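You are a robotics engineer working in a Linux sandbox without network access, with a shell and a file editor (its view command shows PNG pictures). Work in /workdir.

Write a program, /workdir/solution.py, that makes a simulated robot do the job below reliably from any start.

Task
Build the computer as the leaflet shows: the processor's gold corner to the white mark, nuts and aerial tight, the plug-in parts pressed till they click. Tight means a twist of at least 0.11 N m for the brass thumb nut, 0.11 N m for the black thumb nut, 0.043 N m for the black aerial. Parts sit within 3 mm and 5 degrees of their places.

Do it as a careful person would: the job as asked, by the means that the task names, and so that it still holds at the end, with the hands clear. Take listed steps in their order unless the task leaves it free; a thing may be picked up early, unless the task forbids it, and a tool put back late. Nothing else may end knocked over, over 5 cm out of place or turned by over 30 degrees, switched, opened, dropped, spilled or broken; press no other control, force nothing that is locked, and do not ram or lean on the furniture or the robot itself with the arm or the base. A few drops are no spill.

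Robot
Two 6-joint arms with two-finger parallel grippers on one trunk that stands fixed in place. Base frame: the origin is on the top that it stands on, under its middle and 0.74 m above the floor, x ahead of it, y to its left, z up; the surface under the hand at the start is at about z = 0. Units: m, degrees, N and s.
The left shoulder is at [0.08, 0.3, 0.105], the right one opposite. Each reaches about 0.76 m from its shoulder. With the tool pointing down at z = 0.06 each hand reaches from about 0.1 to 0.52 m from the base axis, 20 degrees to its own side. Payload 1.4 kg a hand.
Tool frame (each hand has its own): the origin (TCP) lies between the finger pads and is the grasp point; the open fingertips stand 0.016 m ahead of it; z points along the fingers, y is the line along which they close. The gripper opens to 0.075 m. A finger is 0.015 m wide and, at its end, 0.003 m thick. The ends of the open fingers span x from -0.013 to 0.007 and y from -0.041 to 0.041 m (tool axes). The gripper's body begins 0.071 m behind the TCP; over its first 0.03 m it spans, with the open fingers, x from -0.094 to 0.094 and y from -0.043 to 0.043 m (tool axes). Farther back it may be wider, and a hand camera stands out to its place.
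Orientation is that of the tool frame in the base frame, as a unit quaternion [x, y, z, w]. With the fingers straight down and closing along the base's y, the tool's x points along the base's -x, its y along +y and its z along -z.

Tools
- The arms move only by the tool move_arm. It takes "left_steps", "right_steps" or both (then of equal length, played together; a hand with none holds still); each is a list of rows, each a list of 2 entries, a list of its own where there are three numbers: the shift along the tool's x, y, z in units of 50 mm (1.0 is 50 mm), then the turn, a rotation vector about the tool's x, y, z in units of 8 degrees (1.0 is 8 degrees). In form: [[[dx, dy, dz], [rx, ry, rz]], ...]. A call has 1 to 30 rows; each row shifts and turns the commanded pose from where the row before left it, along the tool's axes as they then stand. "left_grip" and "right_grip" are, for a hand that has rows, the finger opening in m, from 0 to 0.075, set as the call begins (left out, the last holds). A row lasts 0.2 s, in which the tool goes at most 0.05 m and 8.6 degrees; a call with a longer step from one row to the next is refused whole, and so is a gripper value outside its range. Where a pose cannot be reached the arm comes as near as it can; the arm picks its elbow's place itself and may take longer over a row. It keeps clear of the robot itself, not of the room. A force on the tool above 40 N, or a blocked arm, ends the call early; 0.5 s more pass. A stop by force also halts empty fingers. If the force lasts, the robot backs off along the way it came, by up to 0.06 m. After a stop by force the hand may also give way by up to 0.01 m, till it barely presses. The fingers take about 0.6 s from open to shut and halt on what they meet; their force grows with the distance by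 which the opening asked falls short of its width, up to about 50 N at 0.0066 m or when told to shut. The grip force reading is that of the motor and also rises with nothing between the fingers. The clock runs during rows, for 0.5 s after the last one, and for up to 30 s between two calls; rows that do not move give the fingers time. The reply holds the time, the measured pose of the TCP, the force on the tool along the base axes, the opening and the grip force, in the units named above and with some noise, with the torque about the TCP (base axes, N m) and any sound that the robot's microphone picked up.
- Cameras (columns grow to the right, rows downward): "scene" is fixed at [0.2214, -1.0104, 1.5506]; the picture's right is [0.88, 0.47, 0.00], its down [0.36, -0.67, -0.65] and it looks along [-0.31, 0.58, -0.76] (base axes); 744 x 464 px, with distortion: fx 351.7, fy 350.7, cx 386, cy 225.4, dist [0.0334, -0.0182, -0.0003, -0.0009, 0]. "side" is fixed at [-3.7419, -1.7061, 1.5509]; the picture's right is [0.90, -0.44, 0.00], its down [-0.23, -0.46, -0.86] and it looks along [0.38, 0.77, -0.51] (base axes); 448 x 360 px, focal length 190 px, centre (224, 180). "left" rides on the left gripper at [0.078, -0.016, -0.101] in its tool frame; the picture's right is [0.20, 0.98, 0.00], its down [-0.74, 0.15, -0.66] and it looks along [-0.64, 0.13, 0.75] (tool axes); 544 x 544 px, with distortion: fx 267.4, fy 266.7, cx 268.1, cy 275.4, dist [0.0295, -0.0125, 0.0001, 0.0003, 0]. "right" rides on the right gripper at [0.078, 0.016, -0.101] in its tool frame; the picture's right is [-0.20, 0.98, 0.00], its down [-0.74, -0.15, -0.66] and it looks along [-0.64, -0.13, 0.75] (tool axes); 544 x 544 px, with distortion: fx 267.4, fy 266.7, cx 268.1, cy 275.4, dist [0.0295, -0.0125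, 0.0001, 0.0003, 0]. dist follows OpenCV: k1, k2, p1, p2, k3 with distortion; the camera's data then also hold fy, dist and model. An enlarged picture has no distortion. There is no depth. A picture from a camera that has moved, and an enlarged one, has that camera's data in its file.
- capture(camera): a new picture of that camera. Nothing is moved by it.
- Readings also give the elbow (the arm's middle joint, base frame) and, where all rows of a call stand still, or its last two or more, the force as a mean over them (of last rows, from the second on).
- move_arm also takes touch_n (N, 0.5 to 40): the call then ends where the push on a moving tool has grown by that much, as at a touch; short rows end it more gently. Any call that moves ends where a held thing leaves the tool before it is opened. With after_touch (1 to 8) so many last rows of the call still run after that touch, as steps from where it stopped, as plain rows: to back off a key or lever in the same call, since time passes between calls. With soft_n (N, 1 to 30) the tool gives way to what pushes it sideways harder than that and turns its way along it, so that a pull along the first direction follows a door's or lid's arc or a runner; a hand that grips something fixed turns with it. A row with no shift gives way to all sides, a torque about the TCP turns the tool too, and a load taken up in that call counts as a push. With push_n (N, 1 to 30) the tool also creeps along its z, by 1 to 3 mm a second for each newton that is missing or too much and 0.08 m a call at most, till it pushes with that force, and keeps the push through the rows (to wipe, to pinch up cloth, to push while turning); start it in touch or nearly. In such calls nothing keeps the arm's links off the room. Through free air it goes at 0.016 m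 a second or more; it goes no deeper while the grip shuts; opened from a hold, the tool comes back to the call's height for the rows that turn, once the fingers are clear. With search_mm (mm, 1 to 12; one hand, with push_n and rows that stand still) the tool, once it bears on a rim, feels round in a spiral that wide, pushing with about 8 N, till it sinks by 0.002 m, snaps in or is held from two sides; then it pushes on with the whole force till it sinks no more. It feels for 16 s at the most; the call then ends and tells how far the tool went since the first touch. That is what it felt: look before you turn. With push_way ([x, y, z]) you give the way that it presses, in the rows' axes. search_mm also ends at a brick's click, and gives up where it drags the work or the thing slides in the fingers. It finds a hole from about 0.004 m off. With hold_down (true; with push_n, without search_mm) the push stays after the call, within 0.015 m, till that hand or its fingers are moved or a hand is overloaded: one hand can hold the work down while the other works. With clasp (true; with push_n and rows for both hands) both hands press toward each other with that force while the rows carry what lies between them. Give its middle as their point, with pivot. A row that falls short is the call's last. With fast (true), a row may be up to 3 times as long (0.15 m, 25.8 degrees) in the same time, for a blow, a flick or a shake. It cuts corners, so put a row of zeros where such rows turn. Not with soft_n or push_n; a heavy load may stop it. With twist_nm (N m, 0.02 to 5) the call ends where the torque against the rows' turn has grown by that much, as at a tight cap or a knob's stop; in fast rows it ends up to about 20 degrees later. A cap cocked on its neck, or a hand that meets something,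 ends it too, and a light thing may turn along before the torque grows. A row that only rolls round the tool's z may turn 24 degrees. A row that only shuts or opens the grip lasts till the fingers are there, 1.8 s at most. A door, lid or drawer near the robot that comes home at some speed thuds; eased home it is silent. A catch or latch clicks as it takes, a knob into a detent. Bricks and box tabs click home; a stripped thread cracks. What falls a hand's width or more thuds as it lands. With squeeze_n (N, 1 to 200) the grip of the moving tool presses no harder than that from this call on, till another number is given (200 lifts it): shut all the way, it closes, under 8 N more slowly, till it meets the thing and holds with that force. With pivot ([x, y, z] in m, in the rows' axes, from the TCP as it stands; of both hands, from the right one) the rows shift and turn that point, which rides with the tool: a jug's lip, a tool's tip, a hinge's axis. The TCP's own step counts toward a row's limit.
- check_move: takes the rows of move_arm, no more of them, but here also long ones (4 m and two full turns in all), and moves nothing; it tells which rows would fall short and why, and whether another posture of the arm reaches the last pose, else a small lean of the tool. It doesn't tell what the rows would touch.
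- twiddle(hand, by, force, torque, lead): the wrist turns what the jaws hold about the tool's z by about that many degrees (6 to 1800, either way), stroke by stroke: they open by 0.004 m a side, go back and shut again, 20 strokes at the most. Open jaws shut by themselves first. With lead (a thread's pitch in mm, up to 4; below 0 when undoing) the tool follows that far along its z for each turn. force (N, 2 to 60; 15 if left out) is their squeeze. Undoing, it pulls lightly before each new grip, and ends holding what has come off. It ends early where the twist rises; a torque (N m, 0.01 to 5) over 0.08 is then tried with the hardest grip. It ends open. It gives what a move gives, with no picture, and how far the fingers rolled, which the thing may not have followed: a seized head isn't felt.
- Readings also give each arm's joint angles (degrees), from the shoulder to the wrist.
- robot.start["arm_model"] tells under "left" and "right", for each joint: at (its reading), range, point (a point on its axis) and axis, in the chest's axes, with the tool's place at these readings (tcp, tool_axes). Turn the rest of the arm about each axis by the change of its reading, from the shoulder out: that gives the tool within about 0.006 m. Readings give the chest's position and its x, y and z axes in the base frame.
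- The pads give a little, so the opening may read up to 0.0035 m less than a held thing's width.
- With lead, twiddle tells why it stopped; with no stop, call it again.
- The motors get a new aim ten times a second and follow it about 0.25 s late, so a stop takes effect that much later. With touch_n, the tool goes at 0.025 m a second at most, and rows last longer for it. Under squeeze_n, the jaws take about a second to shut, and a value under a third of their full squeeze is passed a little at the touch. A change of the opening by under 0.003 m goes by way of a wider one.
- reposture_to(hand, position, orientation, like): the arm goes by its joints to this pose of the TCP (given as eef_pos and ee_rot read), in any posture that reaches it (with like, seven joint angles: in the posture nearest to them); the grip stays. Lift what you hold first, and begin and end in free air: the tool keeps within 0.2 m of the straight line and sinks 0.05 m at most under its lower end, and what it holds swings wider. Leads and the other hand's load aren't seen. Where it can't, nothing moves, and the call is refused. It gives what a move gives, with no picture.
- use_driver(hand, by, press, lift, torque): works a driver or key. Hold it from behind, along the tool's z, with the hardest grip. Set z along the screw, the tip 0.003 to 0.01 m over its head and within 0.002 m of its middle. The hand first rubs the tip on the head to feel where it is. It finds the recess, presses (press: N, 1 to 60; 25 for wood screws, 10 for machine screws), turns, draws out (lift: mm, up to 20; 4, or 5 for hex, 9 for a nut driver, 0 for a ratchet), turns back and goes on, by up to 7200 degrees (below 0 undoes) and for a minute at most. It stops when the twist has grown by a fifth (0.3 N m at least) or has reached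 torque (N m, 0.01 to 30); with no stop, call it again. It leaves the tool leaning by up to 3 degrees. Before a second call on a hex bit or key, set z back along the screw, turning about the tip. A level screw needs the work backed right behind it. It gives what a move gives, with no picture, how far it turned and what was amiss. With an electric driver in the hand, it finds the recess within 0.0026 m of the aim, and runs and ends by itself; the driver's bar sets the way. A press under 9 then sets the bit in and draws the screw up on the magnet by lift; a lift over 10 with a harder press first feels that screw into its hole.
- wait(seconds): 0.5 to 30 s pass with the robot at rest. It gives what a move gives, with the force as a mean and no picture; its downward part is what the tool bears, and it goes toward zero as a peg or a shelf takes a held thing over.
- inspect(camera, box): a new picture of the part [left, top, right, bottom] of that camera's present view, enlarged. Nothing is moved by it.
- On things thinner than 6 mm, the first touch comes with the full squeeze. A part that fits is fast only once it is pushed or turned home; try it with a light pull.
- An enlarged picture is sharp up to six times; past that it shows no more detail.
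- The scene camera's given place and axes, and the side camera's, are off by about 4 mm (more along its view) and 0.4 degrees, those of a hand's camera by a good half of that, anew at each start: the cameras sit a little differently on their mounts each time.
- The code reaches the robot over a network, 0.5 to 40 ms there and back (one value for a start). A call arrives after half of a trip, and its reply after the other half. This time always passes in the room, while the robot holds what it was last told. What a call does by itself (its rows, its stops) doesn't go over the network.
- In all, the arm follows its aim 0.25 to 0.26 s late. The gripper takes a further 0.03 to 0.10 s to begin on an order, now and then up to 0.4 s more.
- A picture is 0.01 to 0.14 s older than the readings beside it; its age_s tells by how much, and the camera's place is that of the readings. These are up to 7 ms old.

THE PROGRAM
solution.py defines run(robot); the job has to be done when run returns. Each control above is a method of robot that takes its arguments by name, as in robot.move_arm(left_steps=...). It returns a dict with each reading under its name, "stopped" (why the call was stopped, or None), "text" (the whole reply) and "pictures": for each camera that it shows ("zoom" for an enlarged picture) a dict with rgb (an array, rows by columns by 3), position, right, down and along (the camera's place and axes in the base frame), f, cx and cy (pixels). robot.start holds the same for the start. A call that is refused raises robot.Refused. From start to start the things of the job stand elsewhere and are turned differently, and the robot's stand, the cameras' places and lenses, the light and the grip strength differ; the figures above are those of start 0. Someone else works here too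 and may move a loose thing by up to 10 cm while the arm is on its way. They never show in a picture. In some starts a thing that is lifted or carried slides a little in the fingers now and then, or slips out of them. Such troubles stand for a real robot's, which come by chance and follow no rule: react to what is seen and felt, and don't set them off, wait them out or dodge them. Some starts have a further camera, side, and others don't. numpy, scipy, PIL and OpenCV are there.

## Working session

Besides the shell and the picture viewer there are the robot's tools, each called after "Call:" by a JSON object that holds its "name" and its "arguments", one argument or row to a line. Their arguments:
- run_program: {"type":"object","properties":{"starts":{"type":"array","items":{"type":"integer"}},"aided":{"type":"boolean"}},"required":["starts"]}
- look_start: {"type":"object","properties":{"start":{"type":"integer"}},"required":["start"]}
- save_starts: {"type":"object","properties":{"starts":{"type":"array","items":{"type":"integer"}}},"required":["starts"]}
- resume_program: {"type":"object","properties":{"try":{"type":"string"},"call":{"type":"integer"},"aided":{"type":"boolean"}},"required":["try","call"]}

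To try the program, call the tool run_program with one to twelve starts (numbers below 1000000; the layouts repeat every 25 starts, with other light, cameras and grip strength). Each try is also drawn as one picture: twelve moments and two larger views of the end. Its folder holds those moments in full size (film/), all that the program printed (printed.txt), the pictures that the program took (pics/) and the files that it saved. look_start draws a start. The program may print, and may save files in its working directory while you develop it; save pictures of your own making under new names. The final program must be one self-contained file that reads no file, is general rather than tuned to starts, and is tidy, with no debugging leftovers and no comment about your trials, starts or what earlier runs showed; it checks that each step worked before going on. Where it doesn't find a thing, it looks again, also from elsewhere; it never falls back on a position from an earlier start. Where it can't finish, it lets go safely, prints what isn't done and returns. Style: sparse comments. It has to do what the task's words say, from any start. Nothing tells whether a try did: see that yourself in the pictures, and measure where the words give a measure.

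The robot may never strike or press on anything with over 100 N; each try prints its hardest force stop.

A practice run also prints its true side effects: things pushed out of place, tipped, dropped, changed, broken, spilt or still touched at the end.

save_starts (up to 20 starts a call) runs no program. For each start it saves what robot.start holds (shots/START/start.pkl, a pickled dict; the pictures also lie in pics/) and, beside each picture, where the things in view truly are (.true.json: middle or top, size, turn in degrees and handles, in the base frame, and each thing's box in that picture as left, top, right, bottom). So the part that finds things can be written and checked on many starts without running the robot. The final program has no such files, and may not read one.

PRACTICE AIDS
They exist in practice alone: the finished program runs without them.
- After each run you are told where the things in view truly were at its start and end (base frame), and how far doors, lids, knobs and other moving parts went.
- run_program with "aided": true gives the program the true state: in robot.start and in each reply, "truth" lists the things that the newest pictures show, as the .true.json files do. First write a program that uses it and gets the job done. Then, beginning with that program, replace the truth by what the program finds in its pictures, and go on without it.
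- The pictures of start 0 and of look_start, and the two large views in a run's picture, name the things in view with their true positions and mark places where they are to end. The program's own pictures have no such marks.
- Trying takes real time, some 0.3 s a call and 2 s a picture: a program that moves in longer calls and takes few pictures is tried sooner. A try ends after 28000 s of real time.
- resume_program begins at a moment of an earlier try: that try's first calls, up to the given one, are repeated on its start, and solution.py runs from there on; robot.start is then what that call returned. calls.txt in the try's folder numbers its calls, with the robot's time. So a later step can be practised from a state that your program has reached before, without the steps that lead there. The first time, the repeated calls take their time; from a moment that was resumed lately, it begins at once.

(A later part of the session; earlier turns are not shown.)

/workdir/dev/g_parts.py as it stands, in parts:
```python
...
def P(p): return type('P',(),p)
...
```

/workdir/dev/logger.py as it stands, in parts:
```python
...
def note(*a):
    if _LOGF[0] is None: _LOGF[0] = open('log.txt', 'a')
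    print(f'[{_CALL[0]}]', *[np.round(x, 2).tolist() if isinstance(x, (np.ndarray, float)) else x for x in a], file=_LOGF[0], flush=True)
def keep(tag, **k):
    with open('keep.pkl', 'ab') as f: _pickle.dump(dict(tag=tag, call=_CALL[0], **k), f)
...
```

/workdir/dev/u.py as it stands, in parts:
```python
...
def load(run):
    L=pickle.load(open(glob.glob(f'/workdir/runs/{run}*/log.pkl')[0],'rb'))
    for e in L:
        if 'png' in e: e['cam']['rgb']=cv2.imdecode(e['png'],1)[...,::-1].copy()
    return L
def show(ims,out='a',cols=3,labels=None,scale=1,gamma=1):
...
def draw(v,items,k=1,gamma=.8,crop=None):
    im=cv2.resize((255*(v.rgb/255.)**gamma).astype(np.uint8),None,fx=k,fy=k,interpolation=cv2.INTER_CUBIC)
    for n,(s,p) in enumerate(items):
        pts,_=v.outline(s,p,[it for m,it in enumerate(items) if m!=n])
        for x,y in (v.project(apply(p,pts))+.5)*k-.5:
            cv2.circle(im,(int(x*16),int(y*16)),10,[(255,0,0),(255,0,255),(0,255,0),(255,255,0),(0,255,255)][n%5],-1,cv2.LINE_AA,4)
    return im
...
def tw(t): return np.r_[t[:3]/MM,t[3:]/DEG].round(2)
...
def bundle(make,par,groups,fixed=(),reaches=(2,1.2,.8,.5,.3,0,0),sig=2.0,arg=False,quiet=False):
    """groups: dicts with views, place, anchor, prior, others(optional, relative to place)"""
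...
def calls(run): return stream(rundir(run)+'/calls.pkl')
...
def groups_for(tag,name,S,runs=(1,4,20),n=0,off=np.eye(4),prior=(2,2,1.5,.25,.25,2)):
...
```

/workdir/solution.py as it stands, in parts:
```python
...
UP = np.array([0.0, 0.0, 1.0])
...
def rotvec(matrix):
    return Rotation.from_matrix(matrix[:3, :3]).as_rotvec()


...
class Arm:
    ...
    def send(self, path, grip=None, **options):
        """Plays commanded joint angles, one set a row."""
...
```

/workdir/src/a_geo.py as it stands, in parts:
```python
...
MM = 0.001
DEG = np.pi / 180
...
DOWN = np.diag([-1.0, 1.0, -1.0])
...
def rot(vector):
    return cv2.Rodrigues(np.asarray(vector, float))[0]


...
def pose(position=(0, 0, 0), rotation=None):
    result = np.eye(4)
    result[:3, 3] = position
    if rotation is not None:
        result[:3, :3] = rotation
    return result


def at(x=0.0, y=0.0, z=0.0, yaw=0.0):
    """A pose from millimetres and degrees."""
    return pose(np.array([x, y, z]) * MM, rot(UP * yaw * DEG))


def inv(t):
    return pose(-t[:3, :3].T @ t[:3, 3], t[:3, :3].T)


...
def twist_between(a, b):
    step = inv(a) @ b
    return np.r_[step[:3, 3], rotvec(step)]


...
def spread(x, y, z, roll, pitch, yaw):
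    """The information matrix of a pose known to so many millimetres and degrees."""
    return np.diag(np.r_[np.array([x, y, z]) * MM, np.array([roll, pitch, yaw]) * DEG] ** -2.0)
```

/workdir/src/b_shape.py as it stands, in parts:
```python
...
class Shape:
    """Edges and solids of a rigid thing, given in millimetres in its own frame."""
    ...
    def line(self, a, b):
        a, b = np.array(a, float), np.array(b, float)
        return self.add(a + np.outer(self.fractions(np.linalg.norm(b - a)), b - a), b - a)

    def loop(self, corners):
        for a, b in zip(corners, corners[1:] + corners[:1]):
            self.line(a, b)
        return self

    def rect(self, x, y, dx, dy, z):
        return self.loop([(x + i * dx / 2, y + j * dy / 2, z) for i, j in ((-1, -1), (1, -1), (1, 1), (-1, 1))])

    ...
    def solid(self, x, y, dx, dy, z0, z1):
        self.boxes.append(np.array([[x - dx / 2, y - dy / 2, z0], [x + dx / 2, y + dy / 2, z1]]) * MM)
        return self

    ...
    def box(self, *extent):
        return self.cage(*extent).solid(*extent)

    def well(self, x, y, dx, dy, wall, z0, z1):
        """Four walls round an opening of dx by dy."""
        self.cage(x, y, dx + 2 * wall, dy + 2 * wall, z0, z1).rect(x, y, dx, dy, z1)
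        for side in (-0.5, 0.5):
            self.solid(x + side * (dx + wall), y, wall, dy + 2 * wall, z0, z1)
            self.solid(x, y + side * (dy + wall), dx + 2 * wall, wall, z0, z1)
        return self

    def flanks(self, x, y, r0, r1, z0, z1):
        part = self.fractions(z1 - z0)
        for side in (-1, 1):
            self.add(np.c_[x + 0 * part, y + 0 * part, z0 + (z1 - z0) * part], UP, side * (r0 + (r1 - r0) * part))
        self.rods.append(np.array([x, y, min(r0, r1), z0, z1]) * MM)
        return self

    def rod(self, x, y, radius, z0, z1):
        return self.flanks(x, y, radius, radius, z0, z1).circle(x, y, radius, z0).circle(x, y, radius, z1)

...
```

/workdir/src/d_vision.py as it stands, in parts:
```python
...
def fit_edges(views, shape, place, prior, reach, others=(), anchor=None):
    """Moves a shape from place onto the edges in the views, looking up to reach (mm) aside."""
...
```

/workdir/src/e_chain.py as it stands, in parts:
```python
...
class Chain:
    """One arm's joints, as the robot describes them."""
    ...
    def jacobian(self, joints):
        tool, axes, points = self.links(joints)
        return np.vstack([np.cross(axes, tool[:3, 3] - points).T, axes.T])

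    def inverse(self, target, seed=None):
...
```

View /workdir/tmp/a.png

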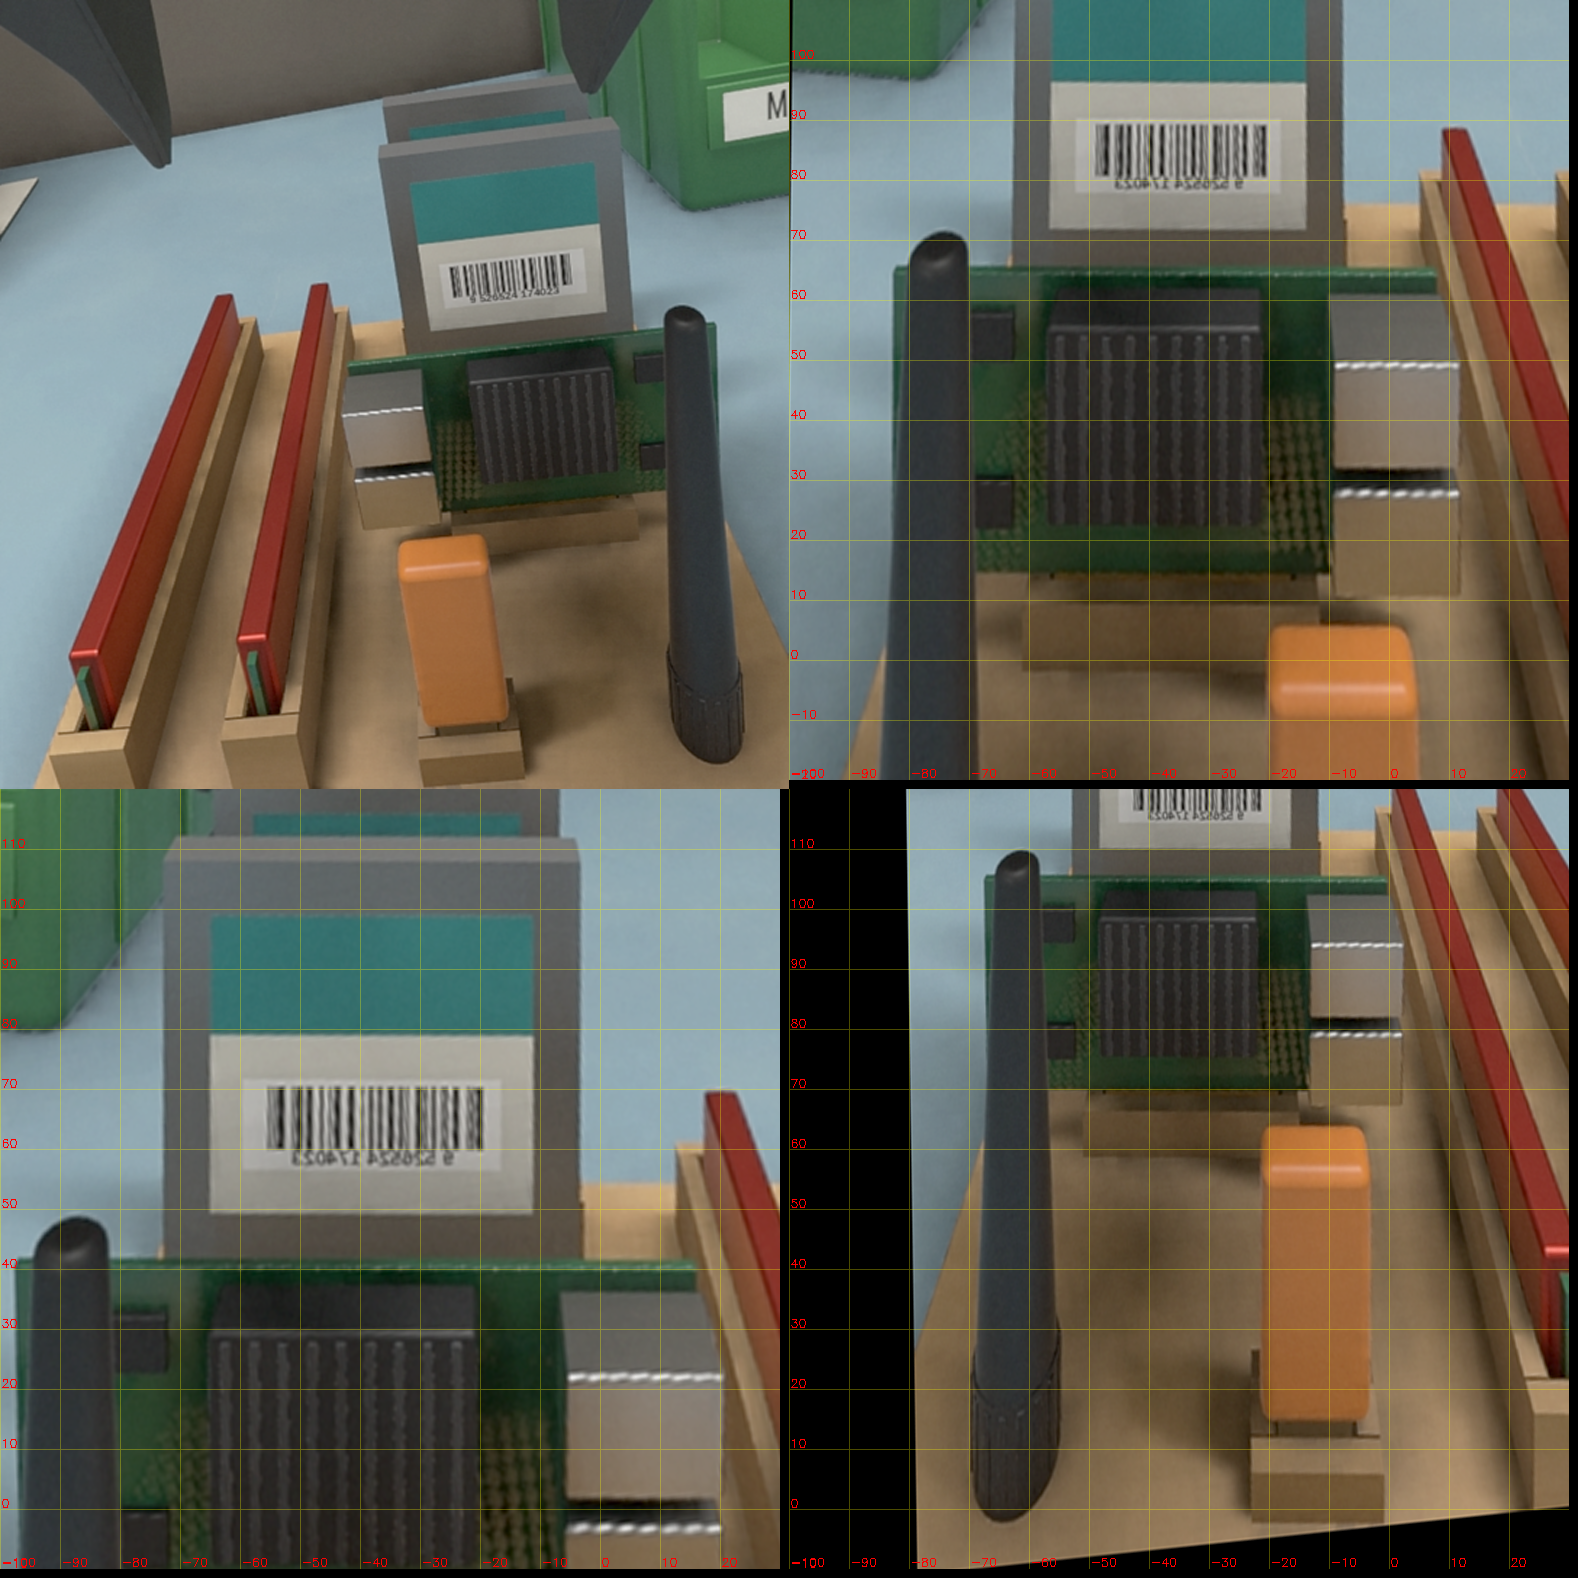

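```bash
cd /workdir && cat > dev/g_stand.py <<'E'
from g_parts import *
def stand(p):
    g=P(p); s=Shape(2.5)
    s.rect(0,0,170,170,8).solid(0,0,170,170,0,8)
    for y in (66,30):
        s.well(0,y,g.ml,g.mw,g.wall,8,g.mh); s.box(0,y,g.rl,g.rw,14,g.rh)
    for x in (24,66):
        s.well(x,-38,g.dw,g.dl,g.wall,8,g.dh); s.box(x,-38,g.Dw,g.Dl,8,g.Dh)
        X=x-g.Dw/2; s.loop([(X,-38-g.lw,g.l0),(X,-38+g.lw,g.l0),(X,-38+g.lw,g.l2),(X,-38-g.lw,g.l2)]).line((X,-38-g.lw,g.l1),(X,-38+g.lw,g.l1))
    s.well(-64,-12,g.uw,g.ul,g.wall,8,g.uh).box(-64,-12,g.Uw,g.Ul,g.U0,g.U1)
    s.well(g.cx,g.cy,g.cw,g.cl,g.wall,8,g.ch)
    s.spacing=1.5
    s.rod(-64,-62,g.ar,g.a0,g.a1).flanks(-64,-62,g.ar0,g.ar1,g.a1,103)
    return s
par=dict(ml=135,mw=8,wall=4,mh=22,rl=129,rw=7,rh=42,dw=11,dl=71.5,dh=26,Dw=10,Dl=70,Dh=108,lw=27,l0=49,l1=79,l2=99,uw=6,ul=13.5,uh=17,Uw=7.4,Ul=17.4,U0=19,U1=59.7,cx=-18,cy=-37,cw=3,cl=42,ch=18,ar=7,a0=8,a1=23,ar0=6.6,ar1=3.8)
def card(p):
    g=P(p); s=Shape(2)
    s.box(0,g.y,1.6,g.l,g.z0,g.z1)
    s.box(-.8-g.hw/2,g.hy,g.hw,g.hl,g.h0,g.h1)
    s.box(-.8-g.pw/2,g.py,g.pw,g.pl,g.p0,g.p1).box(-.8-g.pw/2,g.py,g.pw,g.pl,g.p2,g.p3)
    return s
cpar=dict(y=0,l=90,z0=12,z1=62,hw=7,hy=-2,hl=34,h0=25,h1=58,pw=13,py=37,pl=20,p0=21,p1=37,p2=41,p3=57)
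if __name__=='__main__':
    G=groups_for('stand','parts stand',stand(par),prior=(3,3,3,.6,.6,1)); CP=at(-18,-37.5,8)@pose(rotation=rot([0,3*DEG,0]))
    for g in G: g['others']=[(card(cpar),g['place']@CP)]
    bundle(stand,par,G,reaches=(3,2,1.2,.8,.5,.3,0,0),sig=1); print(np.mean([tw(twist_between(g['anchor'],g['place'])) for g in G],0),np.std([tw(twist_between(g['anchor'],g['place'])) for g in G],0))
    # card: one pose for all views, in the stand's frame
    Vs=[]
    for g in G: v=g['views'][0]; v.camera=inv(g['place'])@v.camera; Vs.append(v)
    best=max((fit_edges(Vs,card(cpar),at(x,-37.5,8)@pose(rotation=rot([0,t*DEG,0])),spread(2,1,.3,.3,2,1),4,[(stand(par),np.eye(4))]) for x in (-20,-16) for t in (-3,3)),key=lambda f:f.share); print(best.share,tw(twist_between(np.eye(4),best.place)))
    C=[dict(views=Vs,place=best.place,anchor=best.place,prior=spread(2,.1,.1,.3,2,1),others=[(stand(par),np.eye(4))])]
    bundle(card,cpar,C,reaches=(3,3,2,2,1.2,.8,.5,.3,0,0)); print(tw(twist_between(np.eye(4),C[0]['place'])))
    show([draw(Vs[i],[(stand(par),np.eye(4)),(card(cpar),C[0]['place'])],k=1.5)[::-1,::-1] for i in (-3,-2)])
E
cd dev; python g_stand.py
```

```text
ml=135.03, mw=8.54, wall=3.56, mh=26.41, rl=127.95, rw=5.74, rh=42.20, dw=11.59, dl=72.11, dh=24.40, Dw=9.65, Dl=70.03, Dh=108.68, lw=27.01, l0=49.46, l1=79.42, l2=99.41, uw=6.59, ul=13.88, uh=16.55, Uw=7.63, Ul=16.98, U0=20.25, U1=59.65, cx=-18.83, cy=-35.90, cw=1.05, cl=42.33(±0.2), ch=16.58, ar=7.21, a0=9.41, a1=26.26, ar0=6.60, ar1=3.75
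share [0.92 0.95 0.88 0.92 0.91 0.92 0.92 0.94 0.89 0.9  0.93 0.91 0.93 0.93 0.91 0.92 0.93 0.92] rms 0.42
[ 0.794 -0.028 -0.674 -0.263 -0.158  0.044] [0.366 0.54  0.34  0.229 0.118 0.159]
0.7400357898161705 [-15.99 -36.12   8.88   1.    -2.43  -0.04]
y=-1.34, l=92.94, z0=10.91, z1=61.44, hw=8.13, hy=-2.28, hl=34.66, h0=28.04(±0.2), h1=60.89, pw=12.91, py=36.17, pl=19.56, p0=22.58(±0.2), p1=38.91(±0.2), p2=38.93(±0.2), p3=58.16
share [0.9] rms 0.48
[-15.91 -36.13   8.9    0.02  -2.43   0.1 ]
```

View /workdir/tmp/a.png

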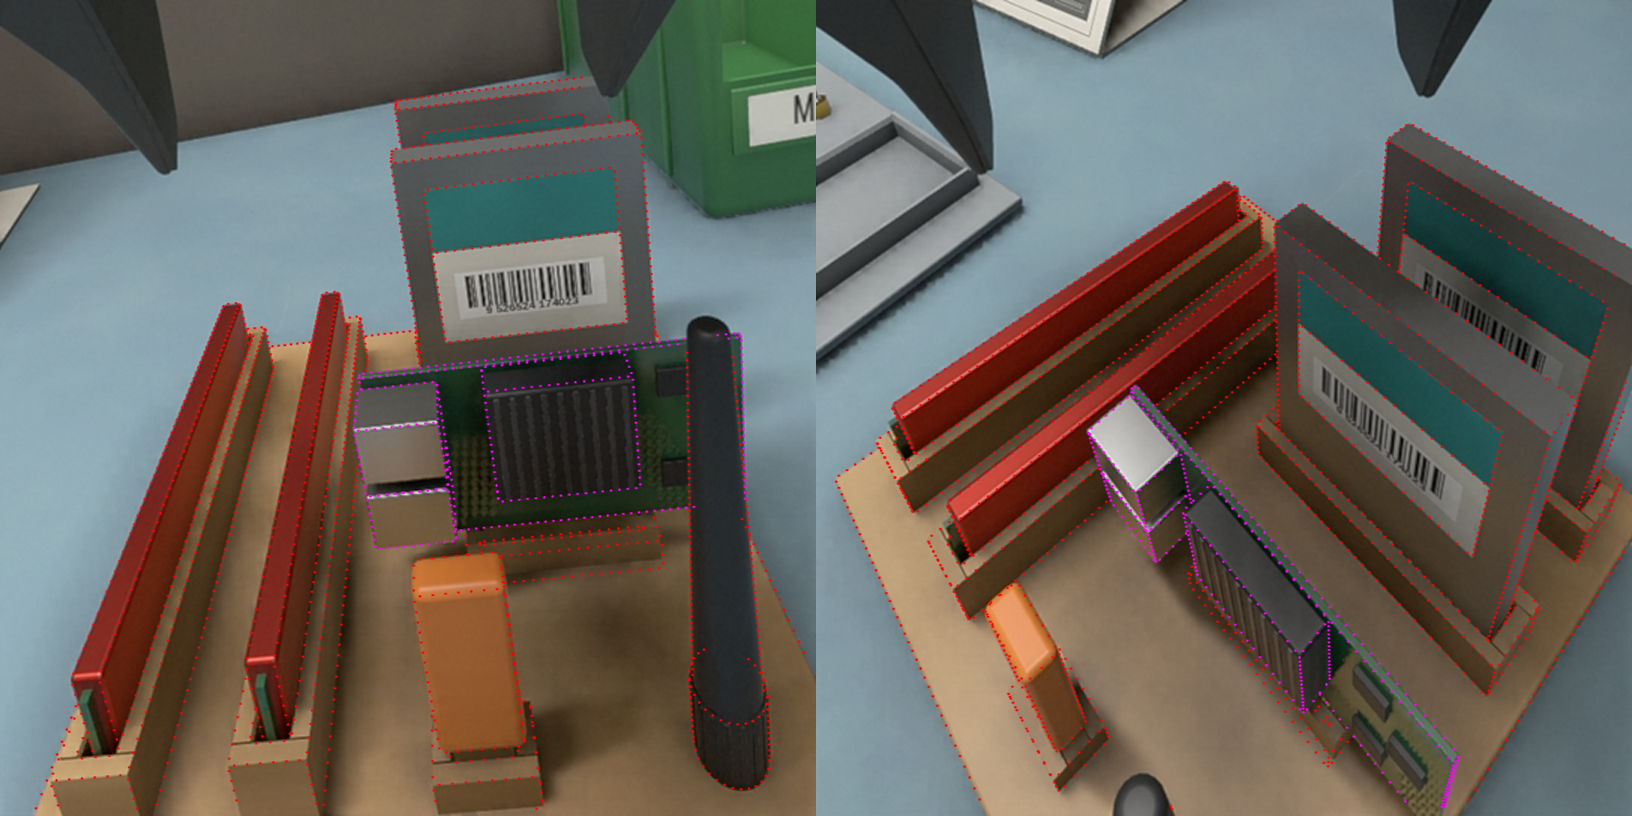

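```bash
cd /workdir && ./py <<'E'
L=load('009_start1')
for i,e in enumerate(L): print(i,e['tag'],e['side'],e['p'],np.round(e['R'][:,2],2),np.round(e['R'][:,0],2),e['opening'])
show([e['cam']['rgb'][::-1,::-1] for e in L[:6]],gamma=.6)
E
tail -22 runs/009_start1/solution.py
```

```text
0 f left [0.273 0.016 0.211] [ 0.53 -0.76 -0.38] [-0.22  0.31 -0.93] 0.075
1 f left [0.273 0.016 0.211] [ 0.53 -0.76 -0.38] [-0.22  0.31 -0.93] 0.075
2 f left [0.273 0.016 0.211] [ 0.53 -0.76 -0.38] [-0.22  0.31 -0.93] 0.075
3 f left [0.273 0.016 0.211] [ 0.53 -0.76 -0.38] [-0.22  0.31 -0.93] 0.075
4 f left [0.273 0.016 0.211] [ 0.53 -0.76 -0.38] [-0.22  0.31 -0.93] 0.075
5 f left [0.273 0.016 0.211] [ 0.53 -0.76 -0.38] [-0.22  0.31 -0.93] 0.075
6 f left [0.273 0.016 0.211] [ 0.53 -0.76 -0.38] [-0.22  0.31 -0.93] 0.075
7 f left [0.273 0.016 0.211] [ 0.53 -0.76 -0.38] [-0.22  0.31 -0.93] 0.075
8 f left [0.273 0.016 0.211] [ 0.53 -0.76 -0.38] [-0.22  0.31 -0.93] 0.075
9 push right [ 0.219 -0.091  0.039] [-0. -0. -1.] [-1. -0.  0.] 0.0
10 push right [ 0.25  -0.091  0.041] [-0.03 -0.01 -1.  ] [-1.   -0.    0.03] 0.0
11 push right [ 0.237 -0.091  0.149] [-0.01  0.   -1.  ] [-1.   -0.    0.01] 0.0
            s.pic(tag,[268-h,row-h,268+h,row+h])
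def run(robot):
  try:
    L=Arm(robot,'left');R=Arm(robot,'right')
    R.jgo([0.35,-0.25,0.16],ry(-15)@DOWN)
    p=np.array([0.33,-0.08,0.10])
    R.jgo(p,rz(35)@DOWN)
    L.view('f',p+[0,0,0.03],0.24,-55,68,0.06,row=120)
    for yaw,g in [(35,0),(80,0),(125,0),(125,0.02),(125,0.075),(-10,0.03),(-55,0.03)]:
        R.jgo(p,rz(yaw)@DOWN); R.go(p,grip=g,hold=3)
        L.pic('f',[168,20,368,220])
    L.jgo([0.35,0.3,0.16],ry(-15)@DOWN)
    # is the frame loose?
    R.jgo([0.22,-0.09,0.08],rz(0)@DOWN)
    R.go([0.22,-0.09,0.04],grip=0,hold=3)
    o=R.go([0.22,-0.09,0.0],step=0.002,touch_n=4); print(o['text'])
    R.go(R.p+[0,0,0.003],hold=2); R.pic('push')
    o=R.go(R.cp+[0.04,0,0],step=0.002,touch_n=15); R.pic('push'); print(o['right_eef_pos'],o['right_contact_force'])
    R.go(R.cp+[-0.02,0,0.01]);R.go(R.cp+[0,0,0.1]); R.pic('push')
    print([t for t in LOG[-1]['truth'] if 'frame' in t['name']])
  finally:
    save()
```

View /workdir/tmp/a.png

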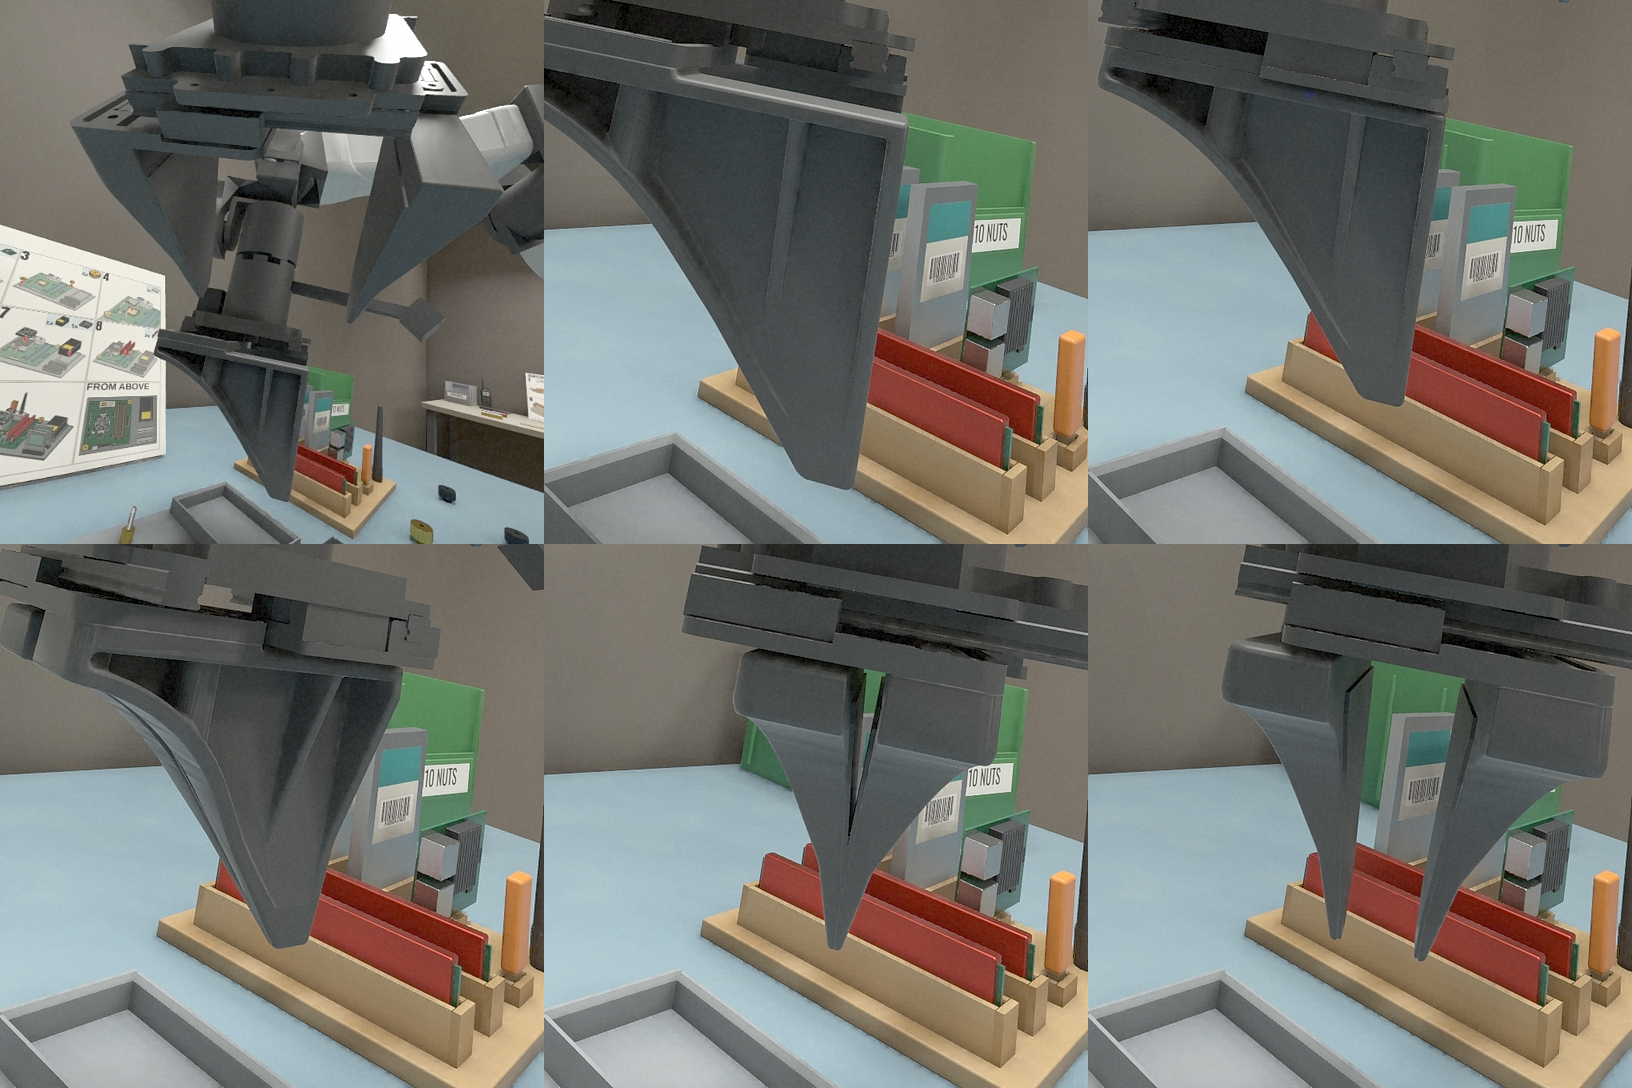

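```bash
cd /workdir && ./py <<'E'
for run in ('010_start1','010_start4'):
  K=calls(run); c=Chain(K[0][3]['arm_model']['left'],np.array([0,0,.105])); zs=list(range(26,-16,-3))+list(range(-10,30,4)); D=[];W=[]
  for (n,name,kw,o),z in zip(K[78:],zs):
    q=c.inverse(pose(o['left_eef_pos'],Rotation.from_quat(o['left_ee_rot']).as_matrix())); qc=c.inverse(pose((.33,.05,z*MM),DOWN)); J=c.jacobian(q)
    w=np.linalg.solve(J.T,np.array([80,80,80,10,10,10])*(q-qc)); D.append(q-qc); W.append(J.T@np.r_[o['left_contact_force'],o['left_ft_torque']])
    if n%4==3: print(z,w.round(2),o['left_contact_force'],o['left_ft_torque'])
  D=np.array(D);W=np.array(W); print([np.polyfit(D[:,j],W[:,j],1).round(1) for j in (1,2,3)])
s=pickle.load(open('/workdir/shots/1/start.pkl','rb'))
C={k:Chain(s['arm_model'][k],np.array([0,0,.105])) for k in ('left','right')}
def ok(c,T):
    q=c.inverse(T); return q is not None and np.all(q>c.limits[:,0]+3*DEG) and np.all(q<c.limits[:,1]-3*DEG) and q[2]>34*DEG
for name,side,p in (('A','left',(273,132,55)),('A','right',(273,132,55)),('B','right',(427,-22,55)),('B','left',(427,-22,55)),('p1','left',(307,83,95)),('p2','left',(393,83,95)),('p1','right',(307,83,95)),('p2','right',(393,83,95)),('aer','right',(422,53,85)),('aer','left',(422,53,85)),('usb','right',(422,85,90)),('card','right',(274,63,90)),('mem','right',(353,25,65))):
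    out=[]
    for lean in (0,10,20,30,40):
        y=[y for y in range(-180,180,5) if ok(C[side],at(*p,y)@pose(rotation=rot([0,-lean*DEG,0])@DOWN))]
        segs=np.split(y,np.flatnonzero(np.diff(y)>5)+1) if y else []
        out.append(f'{lean}:'+','.join(f'{a[0]}..{a[-1]}' for a in segs))
    print(name,side,'  '.join(out))
E
```

```text
23 [ 6.75 -4.96  3.99  1.39  1.51 -0.18] [2.3, -0.9, 1.9] [0.08, 0.05, -0.03]
11 [ 8.02 -5.21  9.61  1.62  1.79 -0.29] [4.4, -2.8, 8.9] [0.2, 0.08, -0.02]
-1 [ 6.47 -3.74 14.52  1.42  1.45 -0.27] [3.2, -0.7, 13.2] [0.23, 0.11, -0.03]
-13 [ 6.61 -3.75 20.05  1.64  1.51 -0.27] [4.4, -0.1, 19.6] [0.28, 0.18, -0.04]
2 [-0.3   2.   10.92 -0.07 -0.18 -0.03] [-0.5, 2.7, 10.3] [0.18, 0.06, -0.03]
18 [-1.08  2.53  3.37 -0.46 -0.37  0.01] [-1.3, 2.3, 3.5] [-0.06, -0.01, -0.01]
[array([90.8, -0.3]), array([108.3,   0.8]), array([-8.2,  0.5])]
23 [ 3.97 -1.89  2.22  0.58  0.84 -0.12] [-0.9, -0.1, 1.0] [0.0, -0.01, 0.02]
11 [ 8.59 -5.51  9.16  1.66  1.94 -0.28] [3.4, -1.9, 8.2] [0.06, 0.02, 0.05]
-1 [13.75 -9.14 16.25  2.77  3.19 -0.48] [2.9, -1.0, 13.5] [0.11, 0.06, 0.05]
-13 [ 9.62 -5.06 20.39  1.97  2.23 -0.35] [4.0, -0.2, 18.6] [0.07, 0.07, 0.03]
2 [ 3.15  0.17 11.21  0.37  0.65 -0.1 ] [-0.9, 2.1, 10.0] [-0.06, 0.04, 0.03]
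18 [-2.8   5.05  1.82 -1.15 -0.78  0.13] [-4.0, 4.7, 1.2] [-0.11, -0.03, -0.02]
[array([99.2, -0.2]), array([109.6,   1.4]), array([-11.3,   0.7])]
A left 0:-160..85  10:-155..75  20:-145..70  30:-140..60  40:-130..55
A right 0:-55..-25,155..175  10:-25..155  20:-20..150  30:-20..150  40:-20..145
B right 0:-80..-25,100..155  10:-75..150  20:-60..135  30:-55..130  40:-50..125
B left 0:-160..-140,60..75  10:-115..-75,-10..30  20:-125..40  30:-125..40  40:-120..40
p1 left 0:-160..80  10:-155..75  20:-150..65  30:-145..60  40:-135..55
p2 left 0:-150..85  10:-145..80  20:-135..70  30:-125..60  40:-120..55
p1 right 0:-60..-45,160..175  10:-15..130  20:-25..140  30:-25..140  40:-25..140
p2 right 0:  10:  20:20..75  30:-10..110  40:-20..120
aer right 0:  10:  20:0..85  30:-20..110  40:-30..115
aer left 0:-150..-100,30..85  10:-150..80  20:-130..60  30:-125..55  40:-120..50
usb right 0:  10:  20:  30:0..95  40:-15..110
card right 0:-60..15,100..175  10:-55..175  20:-40..155  30:-30..150  40:-25..145
mem right 0:-70..20,75..165  10:-65..160  20:-55..150  30:-45..140  40:-40..135
```

```bash
cd /workdir && cat > /tmp/x.py <<'E'

def run(robot):
    a=Arm(robot,'left'); c=a.chain
    def jgo(q,step=4,hold=0,**k):
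        n=int(np.abs(q-a.command).max()/DEG/step)+1
        a.send([a.command+(q-a.command)*(i+1)/n for i in range(n)]+[q]*hold,**k)
    for yaw,lean in ((-43,30),(30,30),(-43,0)):
        T=lambda z,dx=0,dy=0: at(330,50,z,-43)@at(dx,dy,0,yaw+43)@pose(rotation=rot([0,-lean*DEG,0])@DOWN)
        jgo(c.inverse(T(100)),step=3,grip=0); jgo(c.inverse(T(50)),step=2)
        seq=[(z,0,0) for z in list(range(38,-20,-6))+list(range(-10,42,6))]
        if lean==0: seq=[(30,0,0),(10,0,0),(-10,0,0)]+[(-10,d,0) for d in (4,8,4,0,-4,-8,-4,0)]+[(-10,0,d) for d in (4,8,4,0,-4,-8,-4,0)]
        for s in seq:
            jgo(c.inverse(T(*s)),step=2,hold=3); Rr=rot(UP*43*DEG)
            note(yaw,lean,s,(a.joints-a.command)/DEG,Rr@(a.reading[:3,3]-T(0)[:3,3])/MM,Rr@rotvec(a.reading[:3,:3]@T(0)[:3,:3].T)/DEG,(Rr@a.reply['left_contact_force']).round(1),Rr@a.reply['left_ft_torque'])
            keep('p',q=a.joints,qc=a.command,w=np.r_[a.reply['left_contact_force'],a.reply['left_ft_torque']])
        jgo(c.inverse(T(100)),step=3)
E
cat src/[a-f]_*.py /tmp/x.py dev/logger.py > solution.py
```

```text
(no output)
```

Call:
{"name": "run_program", "arguments": {
  "starts": [1],
  "aided": true
}}

```text
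start 1: the program ran to its end; ended at 104 s after 66 calls; force stops 0; side effects: none; picture: runs/012_start1/film.png
truly, at the start (base frame, m): main board middle [0.415, 0.258, 0.05], turned -88.0 degrees; processor middle [0.356, 0.468, 0.018], turned 26.0 degrees; heat sink middle [0.13, 0.171, 0.02], turned -34.0 degrees; power supply middle [0.16, -0.19, 0.023], turned -22.0 degrees; memory stick middle [0.417, -0.219, 0.025], turned -85.0 degrees; disk drive middle [0.491, -0.317, 0.058], turned -85.0 degrees; black thumb nut middle [0.289, -0.416, 0.008], turned -112.0 degrees; memory stick middle [0.42, -0.255, 0.025], turned -85.0 degrees; disk drive middle [0.45, -0.32, 0.058], turned -85.0 degrees; cooling fan middle [0.231, 0.251, 0.008], turned -92.0 degrees; network card middle [0.402, -0.324, 0.039], turned -85.0 degrees; orange boot stick middle [0.36, -0.302, 0.034], turned -85.0 degrees; black aerial middle [0.364, -0.352, 0.058], turned -85.0 degrees; parts stand middle [0.422, -0.285, 0.013], turned -85.0 degrees; pink block middle [0.356, 0.468, 0.008], turned -64.0 degrees; computer frame middle [0.35, 0.0, 0.016], turned -90.0 degrees
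truly, at the end (base frame, m): main board middle [0.415, 0.258, 0.05], turned -88.0 degrees; processor middle [0.356, 0.468, 0.018], turned 26.0 degrees; heat sink middle [0.13, 0.171, 0.02], turned -34.0 degrees; power supply middle [0.16, -0.19, 0.023], turned -22.0 degrees; memory stick middle [0.417, -0.219, 0.025], turned -85.0 degrees; disk drive middle [0.491, -0.317, 0.058], turned -85.0 degrees; black thumb nut middle [0.289, -0.416, 0.008], turned -112.0 degrees; memory stick middle [0.42, -0.255, 0.025], turned -85.0 degrees; disk drive middle [0.45, -0.32, 0.058], turned -85.0 degrees; cooling fan middle [0.231, 0.251, 0.008], turned -92.0 degrees; network card middle [0.402, -0.324, 0.039], turned -85.0 degrees; orange boot stick middle [0.36, -0.302, 0.034], turned -85.0 degrees; black aerial middle [0.364, -0.352, 0.058], turned -85.0 degrees; computer frame middle [0.35, 0.0, 0.016], turned -90.0 degrees; parts stand middle [0.422, -0.285, 0.013], turned -85.0 degrees; leaflet middle [0.655, 0.088, 0.133], turned -89.0 degrees
calls 66 cpu 1
```

```bash
cd /workdir && sed 's/, / /g' runs/012_start1/log.txt | cut -c1-200 | awk 'NR%2==1 || NR>38'
```

```text
[3] -43 30 (38 0 0) [-0.01 -0.47 -0.04 0.33 -0.02 0.23] [-0.57 -0.12 40.6] [-0.13 -0.18 0.2] [-0.8 1.3 1.3] [-0.01 0.02 0.01]
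[5] -43 30 (26 0 0) [-0.09 -0.5 -0.64 0.57 -0.02 0.22] [2.13 0.35 31.7] [-0.13 -0.57 0.27] [0.7 -0.2 3.1] [-0.02 0.14 0.01]
[7] -43 30 (14 0 0) [-0.06 -1.88 -1.57 2.14 0.05 0.3] [3.55 0.3 30.8] [-0.11 -1.31 0.34] [-0.6 -0.2 10.3] [-0.01 0.21 0.01]
[9] -43 30 (2 0 0) [-0.11 -3.28 -2.14 2.2 0.02 0.31] [9.43 0.59 30.4] [-0.13 -3.23 0.38] [-5.4 0.5 15.2] [0.02 0.26 0.04]
[11] -43 30 (-10 0 0) [0.01 -4.61 -2.56 1.62 0.05 0.26] [17.12 -0.03 29.9] [-0.08 -5.54 0.24] [-7.4 0.0 20.2] [-0.02 0.31 0.03]
[13] -43 30 (-10 0 0) [-0.12 -4.38 -2.04 -0.81 0.03 0.31] [23.09 0.75 30.0] [-0.11 -7.23 0.39] [-7.1 -0.1 16.5] [0.01 0.15 0.04]
[15] -43 30 (2 0 0) [0.0 -2.74 -1.21 -3.02 0.06 0.2] [23.42 0.1 30.9] [-0.03 -6.96 0.19] [-5.9 -0.3 9.6] [-0.02 -0.02 -0.02]
[17] -43 30 (14 0 0) [-0.02 -1.34 -0.64 -3.56 0.03 0.24] [19.82 0.16 31.7] [-0.08 -5.54 0.24] [-2.0 1.3 2.0] [-0.03 -0.13 -0.01]
[19] -43 30 (26 0 0) [-0.01 -0.1 -0.33 -2.25 0.07 0.21] [11.04 0.18 31.9] [-0.04 -2.69 0.23] [0.3 -0.3 0.0] [-0.01 -0.11 -0.04]
[21] -43 30 (38 0 0) [0.01 0.38 0.46 -0.4 -0.02 0.18] [-1.56 -0.23 33.7] [-0.11 0.45 0.14] [-0.1 -0.1 -1.3] [-0.01 -0.01 -0.02]
[26] 30 30 (32 0 0) [-0.01 -0.15 -0.5 0.71 -0.25 0.25] [0.12 -0.71 34.7] [-0.28 -0.03 0.2] [-1.4 -0.7 0.3] [-0.02 -0.01 -0.04]
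[28] 30 30 (20 0 0) [-0.03 -0.45 -1.27 1.56 -0.2 0.05] [1.33 -0.54 27.7] [-0.23 -0.15 0.06] [3.0 -0.4 4.9] [-0.09 0.12 0.04]
[30] 30 30 (8 0 0) [0.15 -1.46 -2.48 3.67 0.27 -0.16] [1.26 -0.33 26.8] [0.26 -0.22 -0.26] [3.0 -2.5 9.9] [-0.04 0.15 0.0]
[32] 30 30 (-4 0 0) [0.46 -2.95 -3.02 5.18 0.92 -0.23] [1.19 -0.4 26.1] [0.85 -0.78 -0.56] [-0.4 -3.7 17.2] [-0.02 0.2 0.07]
[34] 30 30 (-16 0 0) [0.78 -4.75 -3.07 6.18 1.48 -0.73] [0.96 -0.74 25.1] [1.38 -1.46 -1.24] [-2.8 -4.1 22.7] [0.01 0.25 0.03]
[36] 30 30 (-4 0 0) [0.7 -3.47 -2.07 4.02 1.43 -0.77] [1.05 -0.39 25.8] [1.34 -1.31 -1.2] [-6.1 -2.3 14.2] [0.0 0.04 -0.02]
[38] 30 30 (8 0 0) [0.71 -2.43 -0.74 1.73 1.43 -0.51] [0.83 -0.45 26.5] [1.31 -1.36 -0.99] [-8.2 0.0 6.5] [0.12 -0.04 0.01]
[40] 30 30 (20 0 0) [0.52 -1.07 -0.02 0.34 0.96 -0.14] [0.4 -0.58 27.2] [0.88 -0.8 -0.53] [-4.6 0.2 1.4] [0.1 -0.07 0.01]
[42] 30 30 (32 0 0) [0.25 0.12 -0.28 0.24 0.8 0.03] [0.66 0.61 33.1] [0.8 -0.03 -0.14] [-1.8 0.4 -0.2] [0.12 -0.04 0.0]
[47] -43 0 (30 0 0) [0.16 -0.08 -0.62 0.64 0.15 0.09] [0.61 -0.66 33.2] [0.15 -0.06 -0.07] [-0.8 -1.3 0.7] [0.02 0.09 0.02]
[48] -43 0 (10 0 0) [0.19 -0.99 -2.08 2.79 0.23 0.12] [0.9 -0.67 25.4] [0.23 -0.28 -0.07] [6.8 -1.0 7.8] [0.09 0.06 -0.04]
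[49] -43 0 (-10 0 0) [0.19 -3.15 -3.22 5.32 0.16 0.11] [0.75 -0.8 24.2] [0.16 -1.04 -0.07] [4.6 -1.2 16.4] [0.07 0.1 0.01]
[50] -43 0 (-10 4 0) [0.21 -3.84 -1.98 4.92 0.23 0.14] [0.75 -0.8 24.0] [0.23 -0.9 -0.07] [-3.4 -1.9 14.2] [0.1 -0.07 -0.02]
[51] -43 0 (-10 8 0) [0.21 -3.76 -1.88 5.62 0.26 0.14] [1.11 -0.75 24.0] [0.26 -0.02 -0.07] [-3.4 -1.2 14.3] [0.11 -0.03 -0.01]
[52] -43 0 (-10 4 0) [0.2 -3.56 -2.4 5.32 0.25 0.13] [0.9 -0.67 24.1] [0.25 -0.64 -0.07] [0.4 -1.4 15.8] [0.09 0.07 0.02]
[53] -43 0 (-10 0 0) [0.16 -3.42 -2.8 4.92 0.14 0.08] [0.61 -0.66 24.1] [0.14 -1.3 -0.07] [1.5 -0.7 16.2] [0.12 0.05 -0.01]
[54] -43 0 (-10 -4 0) [0.18 -3.59 -2.75 4.06 0.16 0.11] [0.33 -0.79 24.1] [0.16 -2.28 -0.07] [1.5 -0.7 15.6] [0.09 0.21 0.01]
[55] -43 0 (-10 -8 0) [0.22 -3.55 -3.01 3.56 0.2 0.14] [-0.1 -0.92 24.3] [0.2 -3.0 -0.07] [1.1 -0.3 16.4] [0.11 0.23 0.03]
[56] -43 0 (-10 -4 0) [0.23 -3.84 -2.38 3.73 0.24 0.15] [0.11 -0.85 24.1] [0.24 -2.49 -0.07] [-2.9 -0.5 15.3] [0.12 0.1 -0.01]
[57] -43 0 (-10 0 0) [0.17 -3.82 -2.23 4.38 0.16 0.1] [0.4 -0.72 24.1] [0.16 -1.66 -0.07] [-2.9 -1.2 14.5] [0.17 -0.05 0.01]
[58] -43 0 (-10 0 4) [0.56 -3.79 -2.23 4.37 -0.1 0.38] [0.42 -0.16 23.9] [-0.09 -1.64 -0.18] [-2.7 -1.8 14.6] [0.11 -0.09 0.0]
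[59] -43 0 (-10 0 8) [0.67 -3.91 -2.09 4.29 -0.94 0.51] [0.3 0.56 24.1] [-0.92 -1.72 -0.18] [-4.0 -2.0 13.7] [0.12 -0.1 -0.01]
[60] -43 0 (-10 0 4) [0.19 -3.89 -2.15 4.32 -0.94 0.02] [0.36 0.06 24.2] [-0.92 -1.72 -0.18] [-3.9 -1.1 14.5] [0.02 -0.08 -0.04]
[61] -43 0 (-10 0 0) [-0.1 -3.85 -2.23 4.4 -0.83 -0.26] [0.37 -1.57 24.3] [-0.82 -1.68 -0.18] [-2.9 -0.1 13.6] [-0.06 -0.08 -0.03]
[62] -43 0 (-10 0 -4) [-0.3 -3.83 -2.21 4.32 -0.31 -0.36] [0.61 -2.71 24.1] [-0.31 -1.72 -0.07] [-3.2 2.1 13.8] [-0.04 -0.03 -0.05]
[63] -43 0 (-10 0 -8) [-0.45 -3.79 -2.29 4.4 0.43 -0.52] [0.66 -3.49 24.2] [0.42 -1.68 -0.07] [-2.1 1.6 14.4] [-0.03 -0.04 -0.03]
[64] -43 0 (-10 0 -4) [-0.01 -3.84 -2.2 4.35 0.43 -0.09] [0.4 -2.63 24.1] [0.42 -1.68 -0.07] [-1.9 0.6 15.3] [0.01 -0.04 0.03]
[65] -43 0 (-10 0 0) [0.25 -3.8 -2.27 4.45 0.27 0.17] [0.32 -0.93 24.2] [0.27 -1.62 -0.07] [-1.8 0.1 15.7] [0.11 -0.03 0.02]
```

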